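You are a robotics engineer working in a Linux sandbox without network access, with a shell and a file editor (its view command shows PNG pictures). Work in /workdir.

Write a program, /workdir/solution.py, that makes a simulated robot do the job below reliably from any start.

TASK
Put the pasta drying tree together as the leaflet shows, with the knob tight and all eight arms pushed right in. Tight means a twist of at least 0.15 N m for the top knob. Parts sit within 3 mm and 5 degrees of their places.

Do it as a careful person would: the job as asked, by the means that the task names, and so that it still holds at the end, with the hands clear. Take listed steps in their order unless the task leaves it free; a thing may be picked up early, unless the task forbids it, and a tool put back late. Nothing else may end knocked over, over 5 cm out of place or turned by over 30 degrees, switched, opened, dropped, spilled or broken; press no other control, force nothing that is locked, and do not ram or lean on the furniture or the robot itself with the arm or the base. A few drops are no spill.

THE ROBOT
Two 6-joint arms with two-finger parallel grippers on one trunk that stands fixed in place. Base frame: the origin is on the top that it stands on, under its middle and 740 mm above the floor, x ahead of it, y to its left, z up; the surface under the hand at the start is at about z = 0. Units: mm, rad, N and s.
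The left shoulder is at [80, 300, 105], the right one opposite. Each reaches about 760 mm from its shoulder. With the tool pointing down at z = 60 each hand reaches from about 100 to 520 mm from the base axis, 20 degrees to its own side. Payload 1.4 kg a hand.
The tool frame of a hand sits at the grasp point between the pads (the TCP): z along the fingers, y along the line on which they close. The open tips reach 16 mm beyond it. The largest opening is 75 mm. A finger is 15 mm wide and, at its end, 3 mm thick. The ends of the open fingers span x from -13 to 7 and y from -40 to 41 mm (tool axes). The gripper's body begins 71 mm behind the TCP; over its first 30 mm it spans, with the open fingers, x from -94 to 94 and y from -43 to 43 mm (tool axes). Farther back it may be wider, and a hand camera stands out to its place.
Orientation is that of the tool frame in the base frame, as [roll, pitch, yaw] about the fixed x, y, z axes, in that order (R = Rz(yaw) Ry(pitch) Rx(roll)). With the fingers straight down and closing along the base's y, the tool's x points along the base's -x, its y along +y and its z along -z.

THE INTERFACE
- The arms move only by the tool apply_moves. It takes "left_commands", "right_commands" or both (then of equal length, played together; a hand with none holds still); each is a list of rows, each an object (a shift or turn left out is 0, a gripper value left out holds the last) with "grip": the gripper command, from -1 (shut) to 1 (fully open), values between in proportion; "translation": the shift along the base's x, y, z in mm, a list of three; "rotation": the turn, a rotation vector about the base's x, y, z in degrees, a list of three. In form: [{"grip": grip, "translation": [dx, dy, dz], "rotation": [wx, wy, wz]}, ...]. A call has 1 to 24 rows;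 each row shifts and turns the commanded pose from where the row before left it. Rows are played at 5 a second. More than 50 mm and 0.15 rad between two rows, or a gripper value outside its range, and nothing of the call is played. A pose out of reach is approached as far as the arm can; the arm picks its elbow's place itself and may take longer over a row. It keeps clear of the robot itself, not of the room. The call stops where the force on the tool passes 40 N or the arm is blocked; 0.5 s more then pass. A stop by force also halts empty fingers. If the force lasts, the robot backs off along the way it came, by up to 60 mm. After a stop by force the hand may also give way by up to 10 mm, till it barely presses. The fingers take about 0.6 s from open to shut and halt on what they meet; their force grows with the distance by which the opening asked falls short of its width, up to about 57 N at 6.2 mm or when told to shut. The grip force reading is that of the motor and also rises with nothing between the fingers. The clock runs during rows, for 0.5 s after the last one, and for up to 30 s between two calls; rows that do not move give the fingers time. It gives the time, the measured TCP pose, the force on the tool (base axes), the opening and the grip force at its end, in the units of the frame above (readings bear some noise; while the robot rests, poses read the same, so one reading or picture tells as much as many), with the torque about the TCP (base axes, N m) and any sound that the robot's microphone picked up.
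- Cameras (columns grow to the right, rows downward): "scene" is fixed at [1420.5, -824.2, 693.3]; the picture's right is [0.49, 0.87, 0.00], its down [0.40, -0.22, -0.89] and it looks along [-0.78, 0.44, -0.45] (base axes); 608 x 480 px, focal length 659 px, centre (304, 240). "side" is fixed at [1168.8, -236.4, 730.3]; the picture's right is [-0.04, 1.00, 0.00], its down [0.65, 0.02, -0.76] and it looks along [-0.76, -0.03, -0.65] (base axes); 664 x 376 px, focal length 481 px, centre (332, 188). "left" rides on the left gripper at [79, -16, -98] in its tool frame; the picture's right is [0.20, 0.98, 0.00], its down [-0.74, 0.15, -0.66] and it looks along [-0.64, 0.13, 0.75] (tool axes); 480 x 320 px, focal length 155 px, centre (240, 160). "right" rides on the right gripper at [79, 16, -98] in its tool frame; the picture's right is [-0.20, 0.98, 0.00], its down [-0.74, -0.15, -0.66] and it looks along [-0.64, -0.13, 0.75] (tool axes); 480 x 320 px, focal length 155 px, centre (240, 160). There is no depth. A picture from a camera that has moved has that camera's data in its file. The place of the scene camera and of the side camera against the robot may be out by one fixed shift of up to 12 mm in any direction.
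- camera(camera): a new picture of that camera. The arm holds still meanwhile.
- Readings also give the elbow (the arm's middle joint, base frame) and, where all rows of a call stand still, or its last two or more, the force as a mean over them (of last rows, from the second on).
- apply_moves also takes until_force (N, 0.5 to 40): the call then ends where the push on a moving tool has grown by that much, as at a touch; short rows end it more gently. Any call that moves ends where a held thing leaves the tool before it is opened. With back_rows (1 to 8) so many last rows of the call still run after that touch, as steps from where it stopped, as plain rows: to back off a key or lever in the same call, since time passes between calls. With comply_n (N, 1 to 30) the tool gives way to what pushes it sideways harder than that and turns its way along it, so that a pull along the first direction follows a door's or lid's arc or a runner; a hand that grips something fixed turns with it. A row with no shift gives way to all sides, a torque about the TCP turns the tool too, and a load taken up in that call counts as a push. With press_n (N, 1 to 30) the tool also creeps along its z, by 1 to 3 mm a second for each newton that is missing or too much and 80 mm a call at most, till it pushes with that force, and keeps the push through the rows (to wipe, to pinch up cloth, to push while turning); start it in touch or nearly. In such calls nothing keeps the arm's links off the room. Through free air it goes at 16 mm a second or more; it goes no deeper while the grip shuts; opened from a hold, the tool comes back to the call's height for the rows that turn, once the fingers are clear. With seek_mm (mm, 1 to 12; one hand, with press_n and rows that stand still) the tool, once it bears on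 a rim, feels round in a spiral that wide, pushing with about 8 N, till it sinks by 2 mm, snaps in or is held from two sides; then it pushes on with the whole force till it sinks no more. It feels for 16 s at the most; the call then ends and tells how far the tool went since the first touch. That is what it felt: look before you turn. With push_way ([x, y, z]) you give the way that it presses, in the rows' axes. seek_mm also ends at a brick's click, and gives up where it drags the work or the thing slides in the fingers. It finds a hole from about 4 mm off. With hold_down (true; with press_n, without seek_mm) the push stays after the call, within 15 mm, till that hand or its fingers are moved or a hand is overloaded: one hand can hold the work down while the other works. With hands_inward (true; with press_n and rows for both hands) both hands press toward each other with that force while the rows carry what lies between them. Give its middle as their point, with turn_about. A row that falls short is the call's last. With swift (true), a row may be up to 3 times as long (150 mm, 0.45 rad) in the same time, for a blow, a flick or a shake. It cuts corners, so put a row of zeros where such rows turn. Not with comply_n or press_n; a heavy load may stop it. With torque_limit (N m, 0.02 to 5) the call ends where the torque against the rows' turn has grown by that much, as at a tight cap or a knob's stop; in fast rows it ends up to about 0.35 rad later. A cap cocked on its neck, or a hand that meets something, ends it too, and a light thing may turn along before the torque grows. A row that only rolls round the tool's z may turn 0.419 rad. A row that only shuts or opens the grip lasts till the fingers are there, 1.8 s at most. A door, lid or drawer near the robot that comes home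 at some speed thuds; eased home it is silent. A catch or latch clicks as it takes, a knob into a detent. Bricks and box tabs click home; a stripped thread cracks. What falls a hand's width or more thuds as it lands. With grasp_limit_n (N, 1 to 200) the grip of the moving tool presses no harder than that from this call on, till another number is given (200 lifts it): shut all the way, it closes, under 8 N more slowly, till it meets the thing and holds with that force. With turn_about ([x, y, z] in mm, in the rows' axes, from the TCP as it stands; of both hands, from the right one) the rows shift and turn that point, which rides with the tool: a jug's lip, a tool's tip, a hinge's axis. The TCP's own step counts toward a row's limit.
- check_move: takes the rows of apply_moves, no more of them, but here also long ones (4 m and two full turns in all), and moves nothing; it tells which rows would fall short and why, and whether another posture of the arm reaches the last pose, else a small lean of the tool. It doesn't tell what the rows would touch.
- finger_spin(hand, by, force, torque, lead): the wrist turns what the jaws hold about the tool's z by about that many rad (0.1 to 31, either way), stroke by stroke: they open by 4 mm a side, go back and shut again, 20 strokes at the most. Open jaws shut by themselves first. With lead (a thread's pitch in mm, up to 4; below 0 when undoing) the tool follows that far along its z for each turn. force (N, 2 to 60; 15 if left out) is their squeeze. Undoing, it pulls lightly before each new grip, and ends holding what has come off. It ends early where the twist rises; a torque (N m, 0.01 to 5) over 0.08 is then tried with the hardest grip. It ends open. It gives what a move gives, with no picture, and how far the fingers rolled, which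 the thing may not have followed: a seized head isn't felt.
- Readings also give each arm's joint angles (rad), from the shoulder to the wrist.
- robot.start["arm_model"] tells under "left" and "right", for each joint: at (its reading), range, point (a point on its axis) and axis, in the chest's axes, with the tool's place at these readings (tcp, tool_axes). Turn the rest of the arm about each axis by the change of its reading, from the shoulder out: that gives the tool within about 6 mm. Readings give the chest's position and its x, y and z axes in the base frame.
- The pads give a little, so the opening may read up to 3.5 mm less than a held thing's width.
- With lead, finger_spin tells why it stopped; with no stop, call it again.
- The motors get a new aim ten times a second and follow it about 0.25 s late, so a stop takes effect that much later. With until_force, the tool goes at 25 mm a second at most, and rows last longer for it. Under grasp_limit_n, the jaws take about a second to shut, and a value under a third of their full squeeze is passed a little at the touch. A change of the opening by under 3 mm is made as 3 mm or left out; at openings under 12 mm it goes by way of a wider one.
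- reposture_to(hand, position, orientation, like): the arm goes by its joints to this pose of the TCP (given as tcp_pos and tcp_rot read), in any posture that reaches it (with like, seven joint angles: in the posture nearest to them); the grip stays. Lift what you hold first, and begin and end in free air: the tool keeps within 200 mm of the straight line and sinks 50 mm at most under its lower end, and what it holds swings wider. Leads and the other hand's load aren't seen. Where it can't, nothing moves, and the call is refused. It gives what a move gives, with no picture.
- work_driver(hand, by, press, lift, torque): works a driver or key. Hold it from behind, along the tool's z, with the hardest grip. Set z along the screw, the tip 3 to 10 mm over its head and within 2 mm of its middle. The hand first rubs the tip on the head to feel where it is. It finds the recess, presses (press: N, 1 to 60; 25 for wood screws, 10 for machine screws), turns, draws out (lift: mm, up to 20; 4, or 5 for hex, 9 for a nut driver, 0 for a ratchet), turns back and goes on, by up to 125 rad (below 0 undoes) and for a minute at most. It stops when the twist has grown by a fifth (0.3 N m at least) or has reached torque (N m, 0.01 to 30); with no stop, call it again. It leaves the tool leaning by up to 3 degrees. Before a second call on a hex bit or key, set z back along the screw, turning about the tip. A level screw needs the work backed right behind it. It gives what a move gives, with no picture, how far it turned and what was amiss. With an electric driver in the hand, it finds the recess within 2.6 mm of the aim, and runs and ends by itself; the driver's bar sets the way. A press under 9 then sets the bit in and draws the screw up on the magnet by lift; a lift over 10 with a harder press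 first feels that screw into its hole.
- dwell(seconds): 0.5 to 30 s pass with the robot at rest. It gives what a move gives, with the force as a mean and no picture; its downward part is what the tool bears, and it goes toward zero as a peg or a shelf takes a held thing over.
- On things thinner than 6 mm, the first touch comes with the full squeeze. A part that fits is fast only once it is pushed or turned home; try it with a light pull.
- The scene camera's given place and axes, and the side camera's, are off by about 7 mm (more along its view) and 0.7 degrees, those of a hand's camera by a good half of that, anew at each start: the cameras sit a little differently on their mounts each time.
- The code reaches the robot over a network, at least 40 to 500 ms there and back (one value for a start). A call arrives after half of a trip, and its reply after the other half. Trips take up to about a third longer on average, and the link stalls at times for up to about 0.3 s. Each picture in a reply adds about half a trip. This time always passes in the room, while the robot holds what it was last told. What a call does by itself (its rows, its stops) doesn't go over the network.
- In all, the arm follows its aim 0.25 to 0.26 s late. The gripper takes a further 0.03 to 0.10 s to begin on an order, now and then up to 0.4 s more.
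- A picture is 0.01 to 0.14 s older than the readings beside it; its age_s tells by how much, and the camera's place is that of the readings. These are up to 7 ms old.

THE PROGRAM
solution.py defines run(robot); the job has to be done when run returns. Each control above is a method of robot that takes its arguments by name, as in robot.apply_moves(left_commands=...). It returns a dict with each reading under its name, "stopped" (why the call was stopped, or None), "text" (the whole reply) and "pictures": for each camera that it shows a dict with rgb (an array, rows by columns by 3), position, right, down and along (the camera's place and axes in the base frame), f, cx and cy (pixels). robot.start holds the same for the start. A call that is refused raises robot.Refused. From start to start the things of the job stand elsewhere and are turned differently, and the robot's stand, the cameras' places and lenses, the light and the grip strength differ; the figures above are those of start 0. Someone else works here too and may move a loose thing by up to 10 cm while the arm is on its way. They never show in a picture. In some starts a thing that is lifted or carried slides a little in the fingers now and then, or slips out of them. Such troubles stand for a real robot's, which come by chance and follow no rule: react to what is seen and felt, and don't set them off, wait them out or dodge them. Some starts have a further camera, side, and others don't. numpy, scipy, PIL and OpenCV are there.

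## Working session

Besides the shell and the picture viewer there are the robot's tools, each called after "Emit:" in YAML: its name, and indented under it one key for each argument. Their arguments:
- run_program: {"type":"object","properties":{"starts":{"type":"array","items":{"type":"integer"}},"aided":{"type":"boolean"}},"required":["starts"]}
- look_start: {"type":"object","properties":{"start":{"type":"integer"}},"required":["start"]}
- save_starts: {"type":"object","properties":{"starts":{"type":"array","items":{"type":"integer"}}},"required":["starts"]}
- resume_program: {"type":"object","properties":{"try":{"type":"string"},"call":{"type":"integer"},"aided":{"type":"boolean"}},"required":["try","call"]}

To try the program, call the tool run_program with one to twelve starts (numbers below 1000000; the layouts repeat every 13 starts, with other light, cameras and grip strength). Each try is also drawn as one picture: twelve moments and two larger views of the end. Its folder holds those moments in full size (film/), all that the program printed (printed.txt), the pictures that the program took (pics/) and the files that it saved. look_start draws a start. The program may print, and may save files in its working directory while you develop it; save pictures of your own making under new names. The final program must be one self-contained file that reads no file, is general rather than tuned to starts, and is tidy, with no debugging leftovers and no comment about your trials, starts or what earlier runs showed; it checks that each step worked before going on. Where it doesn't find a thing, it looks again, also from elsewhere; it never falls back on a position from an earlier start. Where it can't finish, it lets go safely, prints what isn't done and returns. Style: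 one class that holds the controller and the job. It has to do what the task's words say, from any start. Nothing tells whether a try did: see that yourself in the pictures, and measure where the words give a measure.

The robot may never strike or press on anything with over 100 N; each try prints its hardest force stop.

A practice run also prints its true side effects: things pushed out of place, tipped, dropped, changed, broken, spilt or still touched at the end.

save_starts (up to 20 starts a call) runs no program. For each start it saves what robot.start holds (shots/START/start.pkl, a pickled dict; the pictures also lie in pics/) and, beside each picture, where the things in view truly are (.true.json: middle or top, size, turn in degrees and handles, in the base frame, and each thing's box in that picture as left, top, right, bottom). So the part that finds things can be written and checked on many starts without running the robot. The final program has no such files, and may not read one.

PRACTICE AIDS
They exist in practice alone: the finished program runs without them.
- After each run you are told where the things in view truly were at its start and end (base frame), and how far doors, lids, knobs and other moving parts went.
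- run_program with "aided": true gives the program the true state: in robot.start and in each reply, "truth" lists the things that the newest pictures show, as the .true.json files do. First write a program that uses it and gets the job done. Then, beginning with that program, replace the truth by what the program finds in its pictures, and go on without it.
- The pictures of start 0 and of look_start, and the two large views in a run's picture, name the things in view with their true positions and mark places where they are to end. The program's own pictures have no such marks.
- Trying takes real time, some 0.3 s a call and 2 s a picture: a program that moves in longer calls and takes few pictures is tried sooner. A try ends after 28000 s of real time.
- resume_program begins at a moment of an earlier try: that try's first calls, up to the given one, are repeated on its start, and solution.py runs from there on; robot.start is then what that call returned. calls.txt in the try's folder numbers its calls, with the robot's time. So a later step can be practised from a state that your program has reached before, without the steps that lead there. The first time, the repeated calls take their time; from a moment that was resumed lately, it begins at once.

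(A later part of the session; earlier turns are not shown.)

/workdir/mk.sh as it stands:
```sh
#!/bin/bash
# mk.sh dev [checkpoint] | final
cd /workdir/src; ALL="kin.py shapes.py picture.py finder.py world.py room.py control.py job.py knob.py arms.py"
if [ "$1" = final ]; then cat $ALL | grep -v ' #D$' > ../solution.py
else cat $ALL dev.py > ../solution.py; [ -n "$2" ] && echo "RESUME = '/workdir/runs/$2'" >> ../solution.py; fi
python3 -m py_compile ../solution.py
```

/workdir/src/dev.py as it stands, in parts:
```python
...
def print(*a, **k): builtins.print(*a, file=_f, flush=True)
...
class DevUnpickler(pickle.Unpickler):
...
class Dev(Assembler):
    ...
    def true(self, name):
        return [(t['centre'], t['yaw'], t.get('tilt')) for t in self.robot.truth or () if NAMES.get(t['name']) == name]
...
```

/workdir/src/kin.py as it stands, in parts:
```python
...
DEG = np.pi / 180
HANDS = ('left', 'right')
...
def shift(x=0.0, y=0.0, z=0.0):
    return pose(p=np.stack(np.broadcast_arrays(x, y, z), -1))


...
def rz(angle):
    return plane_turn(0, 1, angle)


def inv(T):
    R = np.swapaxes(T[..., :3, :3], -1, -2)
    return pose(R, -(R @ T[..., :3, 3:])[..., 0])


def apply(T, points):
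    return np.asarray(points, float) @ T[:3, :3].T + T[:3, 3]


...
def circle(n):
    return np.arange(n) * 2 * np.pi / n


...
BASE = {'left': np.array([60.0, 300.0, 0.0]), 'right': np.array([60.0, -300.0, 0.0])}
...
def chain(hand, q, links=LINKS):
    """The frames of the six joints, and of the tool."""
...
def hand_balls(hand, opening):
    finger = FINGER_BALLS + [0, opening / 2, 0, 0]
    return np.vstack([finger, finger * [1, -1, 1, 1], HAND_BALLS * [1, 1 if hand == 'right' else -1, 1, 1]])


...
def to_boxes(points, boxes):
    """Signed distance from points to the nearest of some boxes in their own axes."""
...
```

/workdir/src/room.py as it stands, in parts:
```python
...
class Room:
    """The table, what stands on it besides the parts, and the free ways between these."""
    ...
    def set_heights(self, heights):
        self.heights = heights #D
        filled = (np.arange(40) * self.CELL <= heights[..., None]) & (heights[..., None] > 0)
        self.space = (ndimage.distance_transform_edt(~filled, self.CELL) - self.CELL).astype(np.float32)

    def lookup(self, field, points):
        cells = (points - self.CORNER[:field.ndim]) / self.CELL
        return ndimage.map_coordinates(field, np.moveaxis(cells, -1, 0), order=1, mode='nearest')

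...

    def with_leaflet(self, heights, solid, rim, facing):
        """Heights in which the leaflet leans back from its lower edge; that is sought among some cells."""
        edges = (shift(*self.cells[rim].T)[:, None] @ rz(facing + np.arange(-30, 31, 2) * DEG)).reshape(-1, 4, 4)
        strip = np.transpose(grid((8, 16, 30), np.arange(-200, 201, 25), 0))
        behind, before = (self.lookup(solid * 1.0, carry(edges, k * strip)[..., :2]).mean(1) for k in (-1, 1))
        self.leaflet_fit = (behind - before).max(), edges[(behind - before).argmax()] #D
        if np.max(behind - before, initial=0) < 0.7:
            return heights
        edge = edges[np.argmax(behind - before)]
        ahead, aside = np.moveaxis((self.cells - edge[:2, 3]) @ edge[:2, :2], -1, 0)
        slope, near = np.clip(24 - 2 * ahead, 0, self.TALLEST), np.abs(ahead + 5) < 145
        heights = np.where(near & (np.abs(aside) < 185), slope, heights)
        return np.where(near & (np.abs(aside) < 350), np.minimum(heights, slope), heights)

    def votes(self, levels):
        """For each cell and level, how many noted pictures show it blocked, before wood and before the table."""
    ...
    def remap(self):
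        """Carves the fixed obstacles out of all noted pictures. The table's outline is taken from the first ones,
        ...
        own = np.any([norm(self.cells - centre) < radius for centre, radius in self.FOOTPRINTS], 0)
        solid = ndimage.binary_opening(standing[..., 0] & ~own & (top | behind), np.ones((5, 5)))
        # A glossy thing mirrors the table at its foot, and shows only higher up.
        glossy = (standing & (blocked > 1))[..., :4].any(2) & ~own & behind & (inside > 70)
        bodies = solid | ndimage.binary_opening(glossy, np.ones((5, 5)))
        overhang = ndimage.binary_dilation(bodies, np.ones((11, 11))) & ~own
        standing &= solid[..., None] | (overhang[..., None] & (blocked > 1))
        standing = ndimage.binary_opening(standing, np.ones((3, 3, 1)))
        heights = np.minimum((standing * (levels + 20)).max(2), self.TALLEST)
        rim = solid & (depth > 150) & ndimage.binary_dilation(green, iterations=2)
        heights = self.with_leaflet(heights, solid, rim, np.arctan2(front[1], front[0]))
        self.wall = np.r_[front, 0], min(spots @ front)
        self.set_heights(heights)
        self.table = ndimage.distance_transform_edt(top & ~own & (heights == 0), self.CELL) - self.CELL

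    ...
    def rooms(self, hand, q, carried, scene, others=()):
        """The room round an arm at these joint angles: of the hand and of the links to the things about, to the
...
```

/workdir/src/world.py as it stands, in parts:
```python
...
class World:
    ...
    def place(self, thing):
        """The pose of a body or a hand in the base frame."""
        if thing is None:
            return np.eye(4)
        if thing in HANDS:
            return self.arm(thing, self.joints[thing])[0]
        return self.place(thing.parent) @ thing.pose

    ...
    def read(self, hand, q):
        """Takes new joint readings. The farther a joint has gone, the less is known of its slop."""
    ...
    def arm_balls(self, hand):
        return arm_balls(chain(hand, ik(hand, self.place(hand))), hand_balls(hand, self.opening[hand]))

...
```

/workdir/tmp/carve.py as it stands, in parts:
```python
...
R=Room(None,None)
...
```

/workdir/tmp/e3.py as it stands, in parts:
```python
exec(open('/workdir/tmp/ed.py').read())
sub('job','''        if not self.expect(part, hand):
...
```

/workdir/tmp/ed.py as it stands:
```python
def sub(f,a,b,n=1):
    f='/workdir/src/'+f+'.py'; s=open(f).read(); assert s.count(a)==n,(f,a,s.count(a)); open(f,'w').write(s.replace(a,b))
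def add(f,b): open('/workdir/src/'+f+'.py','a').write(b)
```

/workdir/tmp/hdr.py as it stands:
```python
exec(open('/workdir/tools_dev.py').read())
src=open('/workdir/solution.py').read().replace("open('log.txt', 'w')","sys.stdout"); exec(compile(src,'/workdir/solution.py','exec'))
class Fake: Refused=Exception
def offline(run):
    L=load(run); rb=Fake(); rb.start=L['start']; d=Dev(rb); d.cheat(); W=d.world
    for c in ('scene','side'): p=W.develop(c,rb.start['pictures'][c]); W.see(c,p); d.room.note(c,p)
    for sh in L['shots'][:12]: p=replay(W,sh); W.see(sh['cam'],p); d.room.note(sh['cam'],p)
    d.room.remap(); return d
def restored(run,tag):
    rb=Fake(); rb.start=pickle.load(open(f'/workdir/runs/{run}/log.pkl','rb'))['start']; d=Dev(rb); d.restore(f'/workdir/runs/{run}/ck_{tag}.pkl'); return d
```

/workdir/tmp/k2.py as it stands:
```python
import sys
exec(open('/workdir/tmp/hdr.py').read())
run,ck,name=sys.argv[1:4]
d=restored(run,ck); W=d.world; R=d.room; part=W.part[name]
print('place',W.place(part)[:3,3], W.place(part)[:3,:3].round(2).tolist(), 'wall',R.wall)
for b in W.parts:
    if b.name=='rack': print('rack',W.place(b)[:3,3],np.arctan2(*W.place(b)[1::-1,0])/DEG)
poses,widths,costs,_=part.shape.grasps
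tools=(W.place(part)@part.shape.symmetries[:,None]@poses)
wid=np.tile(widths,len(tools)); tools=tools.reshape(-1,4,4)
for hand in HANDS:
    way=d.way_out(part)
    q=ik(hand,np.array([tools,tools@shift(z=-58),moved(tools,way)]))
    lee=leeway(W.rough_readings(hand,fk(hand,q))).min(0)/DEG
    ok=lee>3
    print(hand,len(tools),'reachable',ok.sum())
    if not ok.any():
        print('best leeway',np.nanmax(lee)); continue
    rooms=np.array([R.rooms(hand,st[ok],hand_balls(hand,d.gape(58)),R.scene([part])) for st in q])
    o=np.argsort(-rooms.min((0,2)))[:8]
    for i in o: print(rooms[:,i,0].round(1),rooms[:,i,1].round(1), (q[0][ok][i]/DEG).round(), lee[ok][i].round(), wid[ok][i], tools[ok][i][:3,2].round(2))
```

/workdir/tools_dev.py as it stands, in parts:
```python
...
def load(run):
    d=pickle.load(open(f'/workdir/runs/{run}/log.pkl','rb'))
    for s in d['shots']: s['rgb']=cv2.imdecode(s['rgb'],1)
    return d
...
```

View /workdir/tmp/m.png

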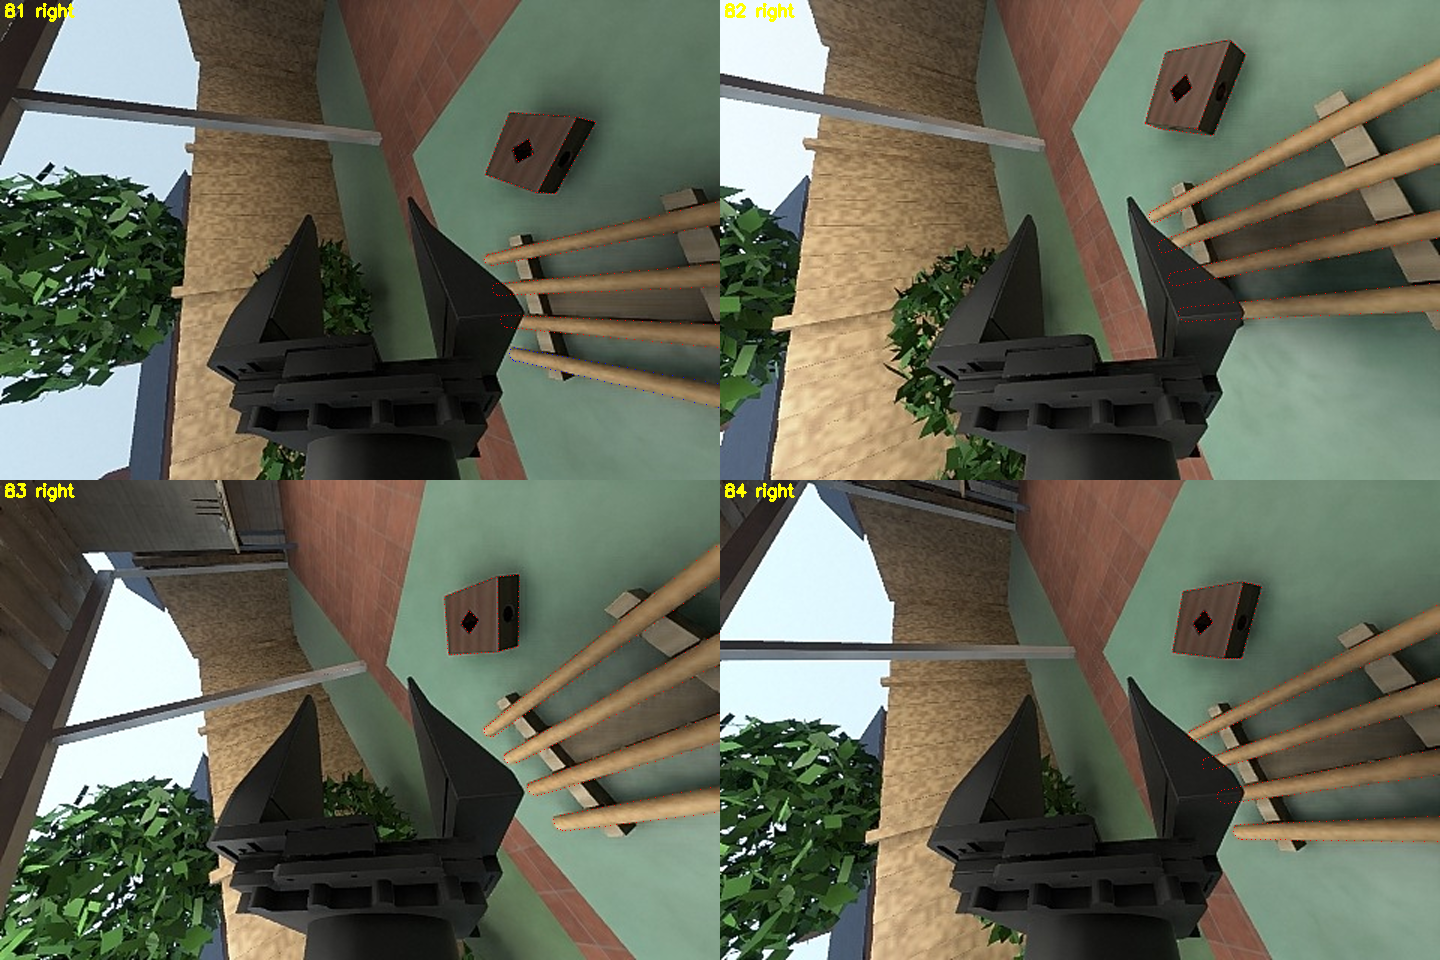

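```bash
cd /workdir && cat > tmp/k3.py <<'EOF'
import sys
exec(open('/workdir/tmp/hdr.py').read())
ims=[]
for run,ck in zip(sys.argv[1::2],sys.argv[2::2]):
    d=restored(run,ck); W=d.world; R=d.room
    im=cv2.applyColorMap(np.uint8(R.heights/290*255),cv2.COLORMAP_JET); im[R.heights==0]=(40,40,40); im[(R.heights==0)&(R.table>0)]=(120,160,120)
    K=4; im=cv2.resize(im,None,fx=K,fy=K,interpolation=cv2.INTER_NEAREST)
    px=lambda p: tuple(int(x) for x in ((p[:2]-R.CORNER[:2])/10*K+K/2)[::-1])
    for b in W.parts:
        for p in apply(W.place(b),b.shape.corners): cv2.circle(im,px(p),1,(255,255,255),-1)
    for h in HANDS: cv2.circle(im,px(BASE[h]),20,(255,0,255),1)
    ims.append(im[::-1,::-1]); 
    q=np.array([[-18,62,51,7,-3,-2.]])*DEG; c,r=arm_balls(chain('right',q),hand_balls('right',75)); s=R.lookup(R.space,c)[0]-3-r
    print(run,ck,[(i,c[0,i].round(),s[i].round()) for i in np.argsort(s)[:2]], W.place(W.part['dark hub'])[:3,3], np.arctan2(*W.place(W.part['dark hub'])[1::-1,0])/DEG)
    for b in W.parts:
        t=to_boxes(apply(inv(W.place(b)),c[0]),b.shape.boxes)-r
        if t.min()<10: print('   ',b.name,t.argmin(),t.min().round())
cv2.imwrite('/workdir/tmp/m.png',np.hstack(ims))
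EOF
./py tmp/k3.py 041_start38 259 041_start38 345 038_start25 264
```

```text
041_start38 259 [(66, array([ 197., -344.,  171.]), -13.0), (65, array([ 146., -328.,  143.]), -1.0)] [ 750.78 -509.77   -0.16] -8.591548206016446
    dark hub 0 6.0
    rack 63 7.0
    dowel 63 -9.0
    dowel 63 -10.0
041_start38 345 [(66, array([ 197., -344.,  171.]), -9.0), (65, array([ 146., -328.,  143.]), -0.0)] [ 750.85 -509.58   -0.16] -8.463909453446332
    dark hub 0 6.0
    rack 63 7.0
    dowel 63 -8.0
    dowel 63 -11.0
038_start25 264 [(66, array([ 197., -344.,  171.]), 23.0), (67, array([ 247., -361.,  199.]), 25.0)] [ 752.57 -505.53    0.01] 81.54347855925076
    dark hub 0 1.0
    dowel 63 -9.0
    dowel 63 -10.0
```

View /workdir/tmp/m.png

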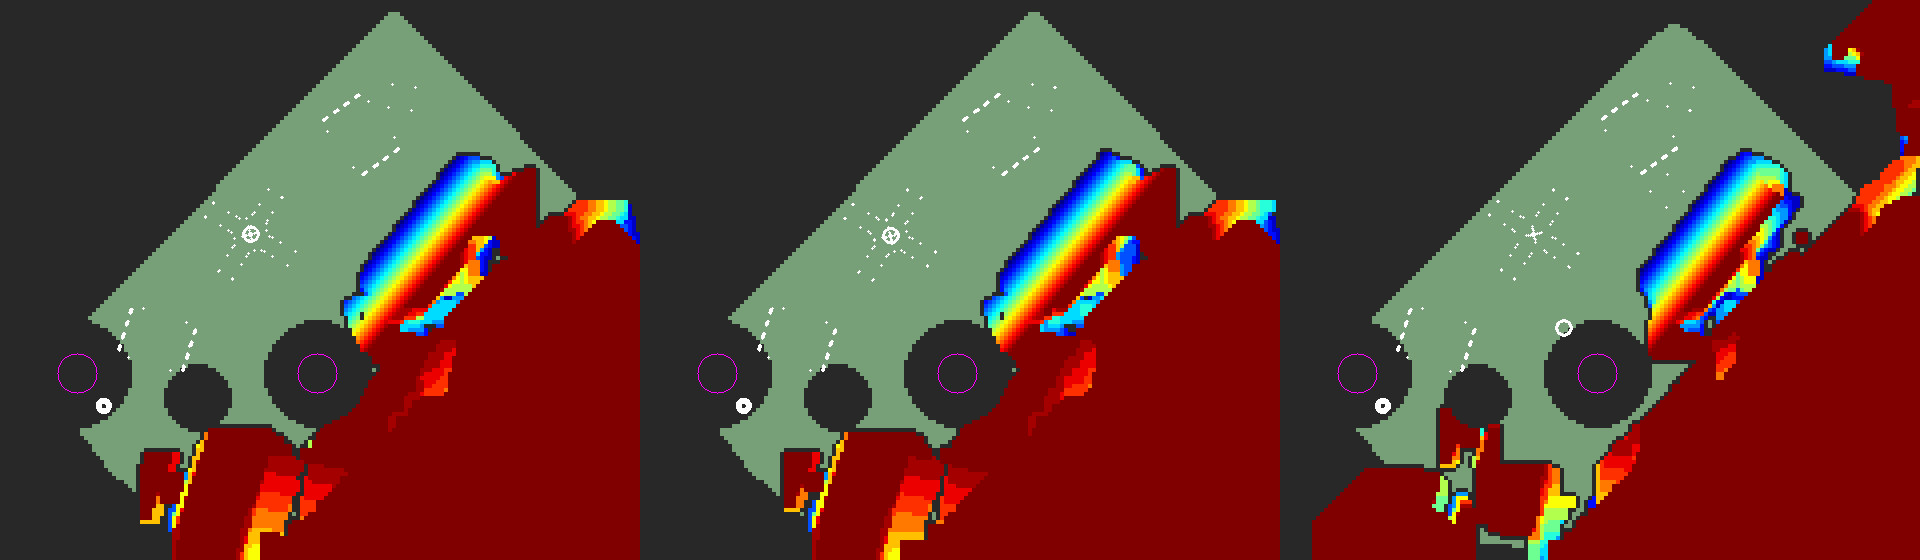

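```bash
cd /workdir && python3 - <<'EOF'
import json,glob
for s in (0,1,4,10,25,38):
    for f in sorted(glob.glob(f'shots/{s}/pics/*scene*.true.json')):
        T=json.load(open(f)); T=T if isinstance(T,list) else T.get('things',T)
        print(s,[t for t in T if 'leaf' in t['name'] or 'stand' in t['name'] or 'card' in t['name']])
EOF
cat >> tmp/k2.py <<'EOF'
    print('hand only'); o=np.argsort(-rooms[:,:,0].min(0))[:5]
    for i in o: print(rooms[:,i,0].round(1),rooms[:,i,1].round(1), (q[0][ok][i]/DEG).round(), lee[ok][i].round(), wid[ok][i], tools[ok][i][:3,2].round(2))
print(R.leaflet_fit)
EOF
./py tmp/k2.py 041_start38 259 'dark hub' | tail -11;  ./py tmp/k2.py 038_start25 264 'dark hub' | tail -11; grep -A6 "STEP fit the dark hub" runs/038_start25/log.txt | cut -c1-200; cat tmp/carve.py | head -40; ls shots/38/pics
```

```text
0 [{'name': 'leaflet', 'centre': [426.0, -649.0, 133.0], 'size': [420.0, 193.0, 265.0], 'yaw': 134.0, 'tilt': 0, 'foot_top_z': [0.0, 265.0], 'box': [0, 159, 204, 439]}]
1 []
4 []
10 [{'name': 'leaflet', 'centre': [358.0, -617.0, 133.0], 'size': [420.0, 193.0, 265.0], 'yaw': 130.0, 'tilt': 0, 'foot_top_z': [0.0, 265.0], 'box': [0, 144, 210, 367]}]
25 [{'name': 'leaflet', 'centre': [389.0, -601.0, 133.0], 'size': [420.0, 193.0, 265.0], 'yaw': 140.0, 'tilt': 0, 'foot_top_z': [0.0, 265.0], 'box': [0, 115, 213, 374]}]
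38 [{'name': 'leaflet', 'centre': [389.0, -601.0, 133.0], 'size': [420.0, 193.0, 265.0], 'yaw': 140.0, 'tilt': 0, 'foot_top_z': [0.0, 265.0], 'box': [55, 163, 218, 327]}]
[-14.3  -1.2   4.7] [-11.8  -1.4  -5.8] [-17.  63.  49.   8.   2.   1.] 29.0 58 [ 0.82 -0.28 -0.5 ]
hand only
[-1.5 25.1 27.4] [-24.7 -14.2 -16.3] [-20.  70.  32.  23. -14. -10.] 10.0 58 [ 0.83 -0.04 -0.56]
[-3.8 22.7 23.4] [-25.5 -14.7 -16.8] [-20.  72.  29.  24. -14. -10.] 5.0 58 [ 0.83 -0.04 -0.56]
[-3.8 22.1 25.2] [-24.7 -14.3 -16.3] [-20.  70.  33.  22. -14. -10.] 11.0 58 [ 0.83 -0.04 -0.56]
[-5.8 23.8 21.7] [-23.8 -14.  -16. ] [-20.  68.  37.  18. -15.  -9.] 16.0 58 [ 0.85 -0.04 -0.53]
[-5.8 23.3 23.6] [-22.8 -13.7 -15.7] [-20.  67.  40.  16. -15.  -9.] 20.0 58 [ 0.85 -0.04 -0.53]
(0.9028868150184021, array([[   0.65,   -0.76,    0.  ,  460.  ],
       [   0.76,    0.65,    0.  , -540.  ],
       [   0.  ,    0.  ,    1.  ,    0.  ],
       [   0.  ,    0.  ,    0.  ,    1.  ]]))
[-5.7 -0.8 11.1] [ 9.5 16.8 16.7] [-21.  69.  35.  20. -19. -12.] 15.0 58 [ 0.85  0.03 -0.53]
hand only
[-0.8  6.1 14.9] [12.5 20.2 19.1] [-20.  70.  32.  23. -14. -10.] 11.0 58 [ 0.83 -0.04 -0.56]
[-2.9  6.1 15.8] [11.8 19.8 18.8] [-20.  73.  27.  26. -14. -10.] 4.0 58 [ 0.83 -0.04 -0.56]
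[-3.5  3.1 13. ] [11.9 19.8 18.8] [-20.  72.  28.  25. -14. -10.] 6.0 58 [ 0.83 -0.04 -0.56]
[-3.5  3.1 12. ] [12.5 20.1 19.1] [-20.  70.  33.  23. -14. -10.] 12.0 58 [ 0.83 -0.04 -0.56]
[-5.6 -0.6 11.1] [13.4 20.3 19.4] [-20.  68.  37.  18. -15.  -9.] 17.0 58 [ 0.85 -0.04 -0.53]
(0.910597013973179, array([[   0.63,   -0.78,    0.  ,  450.  ],
       [   0.78,    0.63,    0.  , -530.  ],
       [   0.  ,    0.  ,    1.  ,    0.  ],
       [   0.  ,    0.  ,    0.  ,    1.  ]]))
[614 #213 t=1138] STEP fit the dark hub 1
[614 #213 t=1138] FETCH dark hub direct 41.7 right detour 47.1 (42.1, 'right', array([237.77,  17.23,  29.  ]))
[624 #217 t=1189] FETCH dark hub direct 41.9 right detour 47.2 (42.2, 'right', array([249.76,  24.74,  29.  ]))
[637 #221 t=1241] FETCH dark hub direct 42.5 right detour 47.5 (42.5, 'right', array([ 190.65, -101.59,   29.  ]))
[637 #221 t=1241] TAKE right dark hub [ -0.99  32.9   30.71  88.    97.27 -46.79] [-19.83  69.91  32.31  22.91 -14.18  -9.71]
[640 #222 t=1277] hover [ 0.01  0.02 -0.    0.01 -0.   -0.  ] [0.24 0.36 0.27 0.1  0.18 0.15]
[643 #223 t=1283] at grasp [ 8.07  3.79  2.08 -0.52  1.21  0.19]
exec(open('/workdir/tools_dev.py').read())
D={**pickle.load(open('tmp/votes_a.pkl','rb')),**pickle.load(open('tmp/votes_b.pkl','rb'))}
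R=Room(None,None)
def bowl(s): return np.array([-135,205.]) if s%13 in (4,8,9) else np.array([-243,-95.])
ims=[]
for k,(s,votes,parts) in D.items():
    R.votes=lambda l:votes[1:]; R.remap(); b=bowl(s); P=np.r_[b,125]+129*rz(circle(60))[:,:3,0]; P=P[norm(P-BASE['left']-[0,0,125])>135]
    miss=np.minimum(R.lookup(R.space,P),P@R.wall[0]-R.wall[1]).max()
    im=showmap(R,truth(s)).copy()[::-1,::-1].copy(); c=(b-R.CORNER[:2])/5; cv2.circle(im,(int(c[1]),int(c[0])),26,(255,255,255)); im=im[::-1,::-1].copy(); cv2.putText(im,'%s miss %.0f'%(k,miss),(5,20),0,.7,(255,255,255)); ims.append(cv2.resize(im,None,fx=.75,fy=.75,interpolation=cv2.INTER_AREA))
cv2.imwrite('tmp/m.png',np.vstack([np.hstack(ims[i:i+7]) for i in range(0,28,7)])[...,::-1])
000_left.json
000_left.png
000_left.true.json
000_right.json
000_right.png
000_right.true.json
000_scene.json
000_scene.png
000_scene.true.json
000_side.json
000_side.png
000_side.true.json
```

```bash
cd /workdir && cat > tmp/lf.py <<'EOF'
exec(open('/workdir/tmp/hdr.py').read())
import glob,json,re
TR={}
for f in glob.glob('shots/*/pics/*.true.json'):
    s=int(f.split('/')[1]); T=json.load(open(f)); T=T if isinstance(T,list) else T.get('things',T)
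    for t in T:
        if t['name']=='leaflet': TR[s%13]=t
print(sorted(TR))
out={}
for run in sorted(glob.glob('runs/03[89]_*')+glob.glob('runs/041_*')):
    s=int(run.split('start')[1]); cks=sorted(int(re.findall(r'ck_(\d+)',f)[0]) for f in glob.glob(run+'/ck_*.pkl'))
    if s%13 not in TR or not cks: continue
    t=TR[s%13]; F=shift(*t['centre'][:2])@rz((t['yaw']-90)*DEG)
    row=[]
    for ck in (cks[0],cks[-1]):
        st,n=DevUnpickler(open(f'{run}/ck_{ck}.pkl','rb')).load(); sc,E=st['room'].leaflet_fit; X=inv(F)@E
        row.append('%.2f a%4.0f s%4.0f y%3.0f'%(sc,X[0,3],X[1,3],np.arctan2(X[1,0],X[0,0])/DEG))
    out[s%13,s]=row
for k in sorted(out): print(k,*out[k],sep=' | ')
EOF
./py tmp/lf.py
```

```text
[0, 5, 10, 12]
(0, 26) 0.93 a  87 s  12 y  0 0.93 a  87 s  12 y  0
(5, 18) 0.87 a  91 s   9 y  1 0.87 a  91 s   9 y  1
(5, 31) 0.89 a  91 s   9 y -0 0.89 a  91 s   9 y -0
(10, 23) 0.85 a  97 s  19 y -1 0.85 a  97 s  19 y -1
(10, 36) 0.86 a  91 s  11 y -1 0.86 a  91 s  11 y -1
(12, 25) 0.91 a  94 s  -1 y  1 0.92 a  94 s  -1 y -1
(12, 38) 0.90 a  92 s -15 y -0 0.96 a  85 s -22 y -0
```

```bash
cd /workdir && cat > tmp/lf2.py <<'EOF'
exec(open('/workdir/tmp/hdr.py').read())
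import glob,json,re
out={}
for run in sorted(glob.glob('runs/03[489]_*')+glob.glob('runs/041_*')):
    s=int(run.split('start')[1]); cks=sorted(int(re.findall(r'ck_(\d+)',f)[0]) for f in glob.glob(run+'/ck_*.pkl'))
    if not cks: continue
    try: st,n=DevUnpickler(open(f'{run}/ck_{cks[0]}.pkl','rb')).load(); R=st['room']; sc,E=R.leaflet_fit
    except Exception as e: continue
    ahead,aside=np.moveaxis((R.cells-E[:2,3])@E[:2,:2],-1,0); band=(ahead<-10)&(ahead>-50)&(abs(aside)<350)&(R.heights>0)
    out.setdefault(s%13,[]).append((s,sc,E,aside[band].min(),aside[band].max()))
for k in sorted(out):
    E0=out[k][0][2]; print(k,E0[:2,3],' | '.join('%d: %.2f a%3.0f s%3.0f [%.0f %.0f]'%(s,sc,*(inv(E0)@E)[:2,3],lo,hi) for s,sc,E,lo,hi in out[k]))
EOF
./py tmp/lf2.py
```

```text
0 [ 500. -600.] 0: 0.90 a  0 s  0 [-200 259] | 26: 0.93 a -2 s 28 [-234 205]
1 [ 420. -640.] 1: 0.87 a  0 s  0 [-243 274] | 14: 0.92 a  0 s  0 [-238 278] | 27: 0.85 a -8 s -6 [-224 284] | 40: 0.82 a -3 s 22 [-272 256]
2 [ 410. -630.] 2: 0.92 a  0 s  0 [-231 271] | 28: 0.92 a  6 s -8 [-228 277] | 41: 0.89 a  8 s  6 [-237 261]
3 [ 350. -620.] 3: 0.85 a  0 s  0 [-283 262] | 16: 0.92 a -0 s-28 [-248 283] | 29: 0.92 a  7 s-21 [-240 276]
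4 [  20. -740.] 4: 0.87 a  0 s  0 [-180 312] | 17: 0.88 a-17 s 81 [-280 230] | 30: 0.90 a  1 s 20 [-229 342] | 43: 0.87 a  0 s 10 [-180 261]
5 [ 340. -520.] 5: 0.90 a  0 s  0 [-239 227] | 18: 0.87 a  7 s  7 [-226 221] | 31: 0.89 a  7 s  7 [-233 220]
6 [ 320. -570.] 6: 0.90 a  0 s  0 [-242 254] | 19: 0.91 a  0 s  0 [-277 254] | 32: 0.85 a -0 s 14 [-235 239] | 45: 0.93 a  7 s -7 [-207 260]
7 [ 460. -650.] 7: 0.88 a  0 s  0 [-205 283] | 20: 0.87 a -0 s 14 [-233 262] | 33: 0.92 a -7 s 21 [-226 240] | 46: 0.92 a  0 s  0 [-233 290]
8 [ -60. -560.] 8: 0.87 a  0 s  0 [-349 229] | 21: 0.85 a -1 s-10 [-289 237] | 34: 0.88 a  0 s  0 [-281 249] | 47: 0.83 a  3 s 20 [-326 233]
9 [ -50. -690.] 9: 0.96 a  0 s  0 [-342 259] | 22: 0.97 a -0 s 10 [-342 250] | 35: 0.91 a  0 s  0 [-251 289] | 48: 0.95 a  0 s  0 [-251 289]
10 [ 430. -560.] 10: 0.88 a  0 s  0 [-233 251] | 23: 0.85 a  5 s 22 [-261 252] | 36: 0.86 a -2 s 14 [-246 202]
11 [ 410. -590.] 11: 0.88 a  0 s  0 [-246 263] | 24: 0.91 a  0 s  0 [-246 263] | 37: 0.92 a -1 s-28 [-211 305] | 50: 0.90 a  0 s  0 [-240 285]
12 [ 450. -530.] 25: 0.91 a  0 s  0 [-230 218] | 38: 0.90 a -1 s-14 [-210 302]
```

```bash
cd /workdir && cat > tmp/k4.py <<'EOF'
exec(open('/workdir/tmp/hdr.py').read())
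d=restored('041_start38',345); W=d.world; R=d.room
levels=np.arange(0,290,20); b,w,t=R.votes(levels)
i0,i1=np.array([(120-R.CORNER[0])/10,(300-R.CORNER[0])/10],int); j0,j1=np.array([(-500-R.CORNER[1])/10,(-360-R.CORNER[1])/10],int)
print(len(R.views)); print('y',R.cells[0,j0:j1,1][::-1])
for i in range(i1,i0,-2):
    print('x%3d'%R.cells[i,0,0],' '.join('%3d'%h for h in R.heights[i,j0:j1][::-1]),' | ',' '.join('%d/%d'%(b[i,j,0],w[i,j,0]+t[i,j,0]) for j in range(j1-1,j0,-2)),' | ',' '.join('%d/%d'%(b[i,j,6],w[i,j,6]+t[i,j,6]) for j in range(j1-1,j0,-2)))
EOF
./py tmp/k4.py; sed -n '/STEP fit the dark hub/,/STEP fit the knob/p' runs/038_start25/log.txt | cut -c1-170 | sed -n 6,20p;  K=1 C=4 RAW=1 ./py tmp/sh.py 041_start38 2 3 4 5 6 8 9 10 >/dev/null
```

```text
46
y [-370. -380. -390. -400. -410. -420. -430. -440. -450. -460. -470. -480. -490. -500.]
x300   0   0   0   0  22  37  52  68  83  98 113 129 144 159  |  0/9 0/9 8/1 10/0 10/0 10/0 10/0  |  2/5 3/4 3/3 4/2 6/0 6/0 6/0
x280   0   0   0   0  40  63  78  94 109 124 139 155 170 185  |  0/9 0/8 9/0 9/0 10/0 10/0 10/0  |  2/5 2/4 1/5 2/4 6/0 6/0 6/0
x260   0   0   0   0   0  60 100 119 135 150 165 180 196 211  |  0/9 0/8 4/4 8/1 10/0 10/0 10/0  |  2/5 1/3 1/5 1/5 6/0 6/0 6/0
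x240  39  54  69  84 100 115 130 145 161 176 191 206 222 237  |  0/8 0/8 4/4 5/3 9/2 10/0 10/0  |  2/3 1/4 1/5 1/5 5/1 6/0 7/0
x220  65  80  95 110 126 141 156 171 187 202 217 232 247 263  |  0/8 2/6 2/6 5/4 7/2 8/2 9/0  |  3/1 3/3 1/5 3/3 4/3 7/0 7/0
x200   0 106 121 136   0 167 182 197 212 228 243 258 273 280  |  0/8 2/7 3/6 5/3 5/3 7/2 8/1  |  3/2 3/4 1/6 3/4 3/4 6/1 6/1
x180   0 132 147 162 177 193 208 223 238 254 269 284 290 290  |  0/9 2/7 3/5 5/3 5/2 6/0 6/1  |  1/4 3/4 3/4 2/4 3/4 5/1 4/1
x160   0   0 173 188 203 219 234 249 264 279 290 290 290 290  |  0/8 2/5 2/5 3/4 5/2 4/2 5/1  |  0/4 3/3 2/3 2/3 2/3 3/2 4/1
x140   0   0   0 214 229 244 260 275 290 290 290 290 290 290  |  0/7 2/5 2/5 3/4 4/2 4/2 4/2  |  0/3 2/3 2/3 2/3 2/3 2/3 4/1
[640 #222 t=1277] hover [ 0.01  0.02 -0.    0.01 -0.   -0.  ] [0.24 0.36 0.27 0.1  0.18 0.15]
[643 #223 t=1283] at grasp [ 8.07  3.79  2.08 -0.52  1.21  0.19]
[647 #224 t=1293] lifted 57.2 [ 3.58 -0.14 -0.45 -0.14 -0.22  0.07] [0.36 0.64 0.35 0.48 0.29 0.51]
[654 #227 t=1310] MATE dark hub ['right', 'left'] [-4.11  1.06 46.21] [ 32.36 -13.62  91.31  47.97  17.31  11.91]
[660 #229 t=1329]   centred 0.9
[661 #229 t=1335]   eased 20 (0, 0) [ 0.11  0.54 18.71] [0.2, 0.6, 0.1]
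[662 #229 t=1340]   eased 2 (0, 0) [-0.08  0.34  2.55] [1.0, 1.3, 2.1]
[663 #229 t=1345]   eased -4 (0, 0) [-0.83 -1.27  2.39] [0.7, 0.1, 2.2]
[665 #231 t=1345]   looked [0.36 0.14 1.48] True True
[669 #233 t=1349] SEATED dark hub 0 [ 0.18 -0.01  0.85 -0.16  0.11  0.57] [([407.0, -142.0, 279.0], 102.0, 0)]
[669 #233 t=1349] STEP fit the knob 1
```

View /workdir/tmp/m.png

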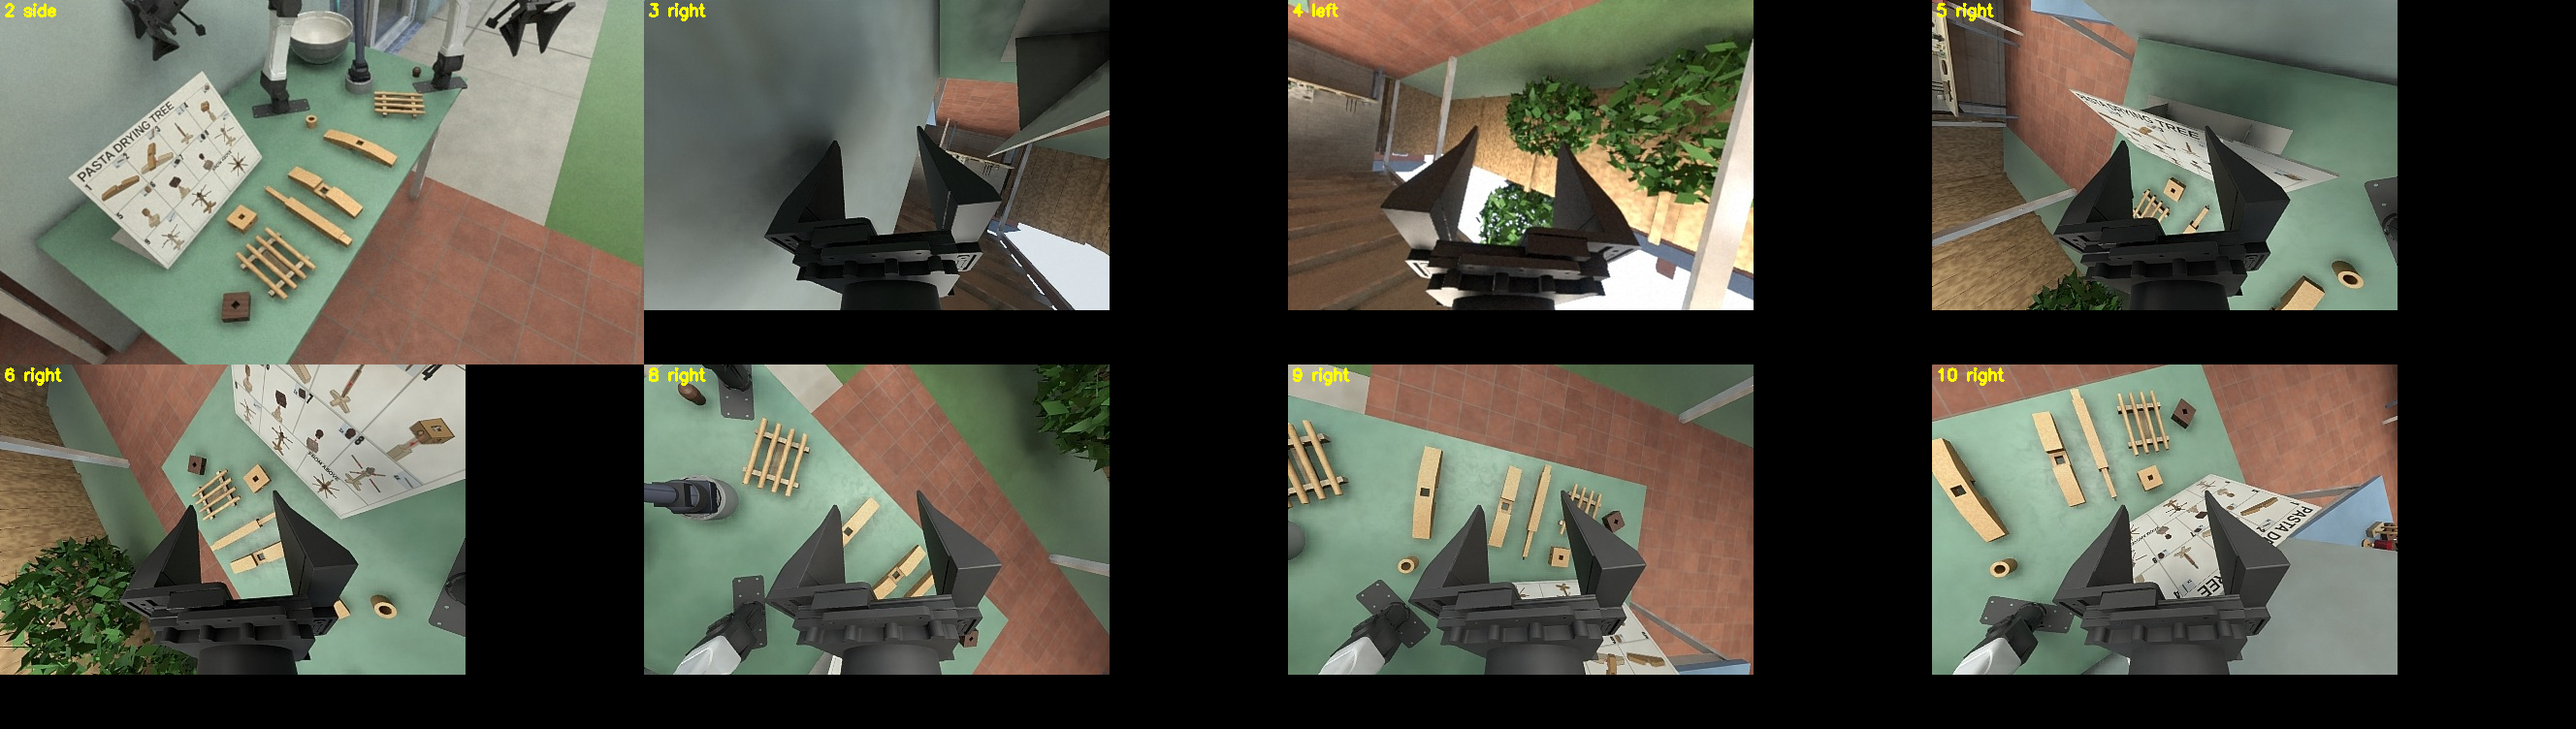

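```bash
cd /workdir && python3 - <<'EOF'
exec(open('tmp/ed.py').read())
sub('room','''    def with_leaflet(self, heights, solid, rim, facing):
        """Heights in which the leaflet leans back from its lower edge; that is sought among some cells."""''','''    def leaflet(self, solid, rim, facing):
        """The least and the greatest height of each cell, given that the leaflet leans back from its lower edge;
        that is sought among some cells."""''')
sub('room','''            return heights
        edge =''','''            return np.zeros(self.CELLS), np.full(self.CELLS, self.TALLEST)
        edge =''')
sub('room','''        heights = np.where(near & (np.abs(aside) < 185), slope, heights)
        return np.where(near & (np.abs(aside) < 350), np.minimum(heights, slope), heights)
''','''        return slope * (near & (np.abs(aside) < 185)), np.where(near & (np.abs(aside) < 350), slope, self.TALLEST)
''')
sub('room','''        heights = np.minimum((standing * (levels + 20)).max(2), self.TALLEST)
''','')
sub('room','''        heights = self.with_leaflet(heights, solid, rim, np.arctan2(front[1], front[0]))
''','''        least, most = self.leaflet(solid, rim, np.arctan2(front[1], front[0]))
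        heights = np.clip(((standing & (levels < most[..., None])) * (levels + 20)).max(2), least, most)
''')
EOF
./mk.sh dev; cat > tmp/lf3.py <<'EOF'
exec(open('/workdir/tmp/hdr.py').read())
import glob,json,re
runs=[r for r in sorted(glob.glob('runs/03[89]_*')+glob.glob('runs/041_*')) if glob.glob(r+'/ck_*')]
D=[]
for run in runs:
    s=int(run.split('start')[1]); ck=min(int(re.findall(r'ck_(\d+)',f)[0]) for f in glob.glob(run+'/ck_*.pkl'))
    d=restored(run[5:],ck); R=d.room; old=R.heights; R.top=None; R.remap(); D.append((s%13,s,old,R.heights,R.leaflet_fit[1]))
pickle.dump(D,open('tmp/lf3.pkl','wb'))
R=Room(None,None); ims=[]
for lay in range(13):
    rows=[x for x in D if x[0]==lay]; E=rows[0][4].copy(); E[:2,3]=np.median([x[4][:2,3] for x in rows],0)
    P=apply(E,np.array([(-h/1.85-2,y,h) for h in np.arange(0,266,22) for y in (-210,-190,190,210)]))
    o=[]
    for _,s,old,new,_ in rows:
        m=[]
        for h in (old,new): R.set_heights(h); m.append(R.lookup(R.space,P).max())
        o.append('%d: %.0f>%.0f'%(s,*m))
    print(lay,*o)
EOF
./py tmp/lf3.py
```

```text
0 26: 22>22
1 14: -10>5 27: -8>5 40: -6>-1
2 28: -3>7 41: -6>11
3 16: -0>3 29: -0>3
4 17: 8>17 30: -8>-2 43: 10>10
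5 18: 1>1 31: 1>1
6 19: -9>2 32: -8>-3 45: -8>-8
7 20: 7>7 33: -1>-1 46: -9>7
8 21: -10>18 34: -9>18 47: -9>4
9 22: -10>0 35: -10>-5 48: -10>-5
10 23: 10>12 36: 17>17
11 24: -5>4 37: -1>12 50: 4>12
12 25: 24>24 38: 7>7
```

```bash
cd /workdir && cat > tmp/lf4.py <<'EOF'
exec(open('/workdir/tmp/hdr.py').read())
import glob,json,re,os
if not os.path.exists('tmp/lf4.pkl'):
    D=[]
    for run in [r for r in sorted(glob.glob('runs/03[89]_*')+glob.glob('runs/041_*')) if glob.glob(r+'/ck_*')]:
        s=int(run.split('start')[1]); ck=min(int(re.findall(r'ck_(\d+)',f)[0]) for f in glob.glob(run+'/ck_*.pkl'))
        d=restored(run[5:],ck); R=d.room; D.append((s%13,s,R.heights,R.votes(np.arange(0,290,20)).astype(np.int8),R.leaflet_fit[1]))
    pickle.dump(D,open('tmp/lf4.pkl','wb'))
D=pickle.load(open('tmp/lf4.pkl','rb'))
import inspect,textwrap
src=open('src/room.py').read()
def variant(*subs):
    s=src
    for a,b in subs: assert a in s,a; s=s.replace(a,b)
    g=dict(globals()); exec(s,g); return g['Room'](None,None)
V=[variant(),variant(('levels < most[..., None]','levels < most[..., None] + 40')),variant(('< 185','< 200')),variant(('< 185','< 200'),('levels < most[..., None]','levels < most[..., None] + 40')),variant(('< 185','< 210'))]
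R=Room(None,None)
q=np.array([[-20,70,32,23,-14,-10.]])*DEG; c,r=arm_balls(chain('right',q),hand_balls('right',75))
for lay in range(13):
    rows=[x for x in D if x[0]==lay]; E=rows[0][4].copy(); E[:2,3]=np.median([x[4][:2,3] for x in rows],0)
    L=np.array([(-h/1.85-2,y,h) for h in np.arange(0,266,22) for y in (-210,-190,190,210)]); P=apply(E,L)
    o=[]
    for _,s,old,votes,_ in rows:
        R.set_heights(old); m=[R.lookup(R.space,P)]; a=[(R.lookup(R.space,c)[0]-3-r).min()]
        for X in V: X.votes=lambda l:votes.astype(int); X.top=None; X.remap(); m.append(X.lookup(X.space,P)); a.append((X.lookup(X.space,c)[0]-3-r).min())
        o.append('%d: '%s+' '.join('%.0f'%x.max() for x in m)+' @%d'%L[m[1].argmax(),2]+(' arm'+str(np.round(a)) if lay==12 else '')+' |')
    print(lay,*o)
EOF
./py tmp/lf4.py
```

```text
0 26: 22 22 22 3 3 -2 @264 |
1 14: -10 5 5 1 1 -3 @0 | 27: -8 5 5 5 5 1 @0 | 40: -6 -1 -1 -4 -6 -4 @22 |
2 28: -3 7 6 7 6 4 @110 | 41: -6 11 11 -0 -0 -6 @0 |
3 16: -0 3 3 3 3 1 @0 | 29: -0 3 3 1 1 -6 @0 |
4 17: 8 17 17 17 17 17 @0 | 30: -8 -2 -8 -2 -8 -8 @0 | 43: 10 10 10 -2 -10 -2 @0 |
5 18: 1 1 1 1 1 -4 @0 | 31: 1 1 1 1 1 -4 @0 |
6 19: -9 2 2 2 2 -4 @0 | 32: -8 -3 -8 -3 -8 -3 @0 | 45: -8 -8 -8 -8 -8 -8 @0 |
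7 20: 7 7 7 3 3 -3 @0 | 33: -1 -1 -1 -1 -1 -1 @264 | 46: -9 7 7 7 7 7 @0 |
8 21: -10 18 18 18 18 8 @0 | 34: -9 18 18 9 8 -1 @0 | 47: -9 4 4 -9 -9 -9 @44 |
9 22: -10 0 -0 0 -0 -0 @0 | 35: -10 -5 -9 -5 -9 -5 @0 | 48: -10 -5 -9 -5 -9 -5 @0 |
10 23: 10 12 12 3 3 -1 @0 | 36: 17 17 17 7 7 1 @0 |
11 24: -5 4 4 3 3 -4 @0 | 37: -1 12 12 12 12 12 @0 | 50: 4 12 12 3 3 -4 @0 |
12 25: 24 24 24 10 10 3 @264 arm[12. 20. 14. 20. 14. 20.] | 38: 7 7 7 -0 -0 -5 @0 arm[-24.   5.   1.   5.   1.   5.] |
```

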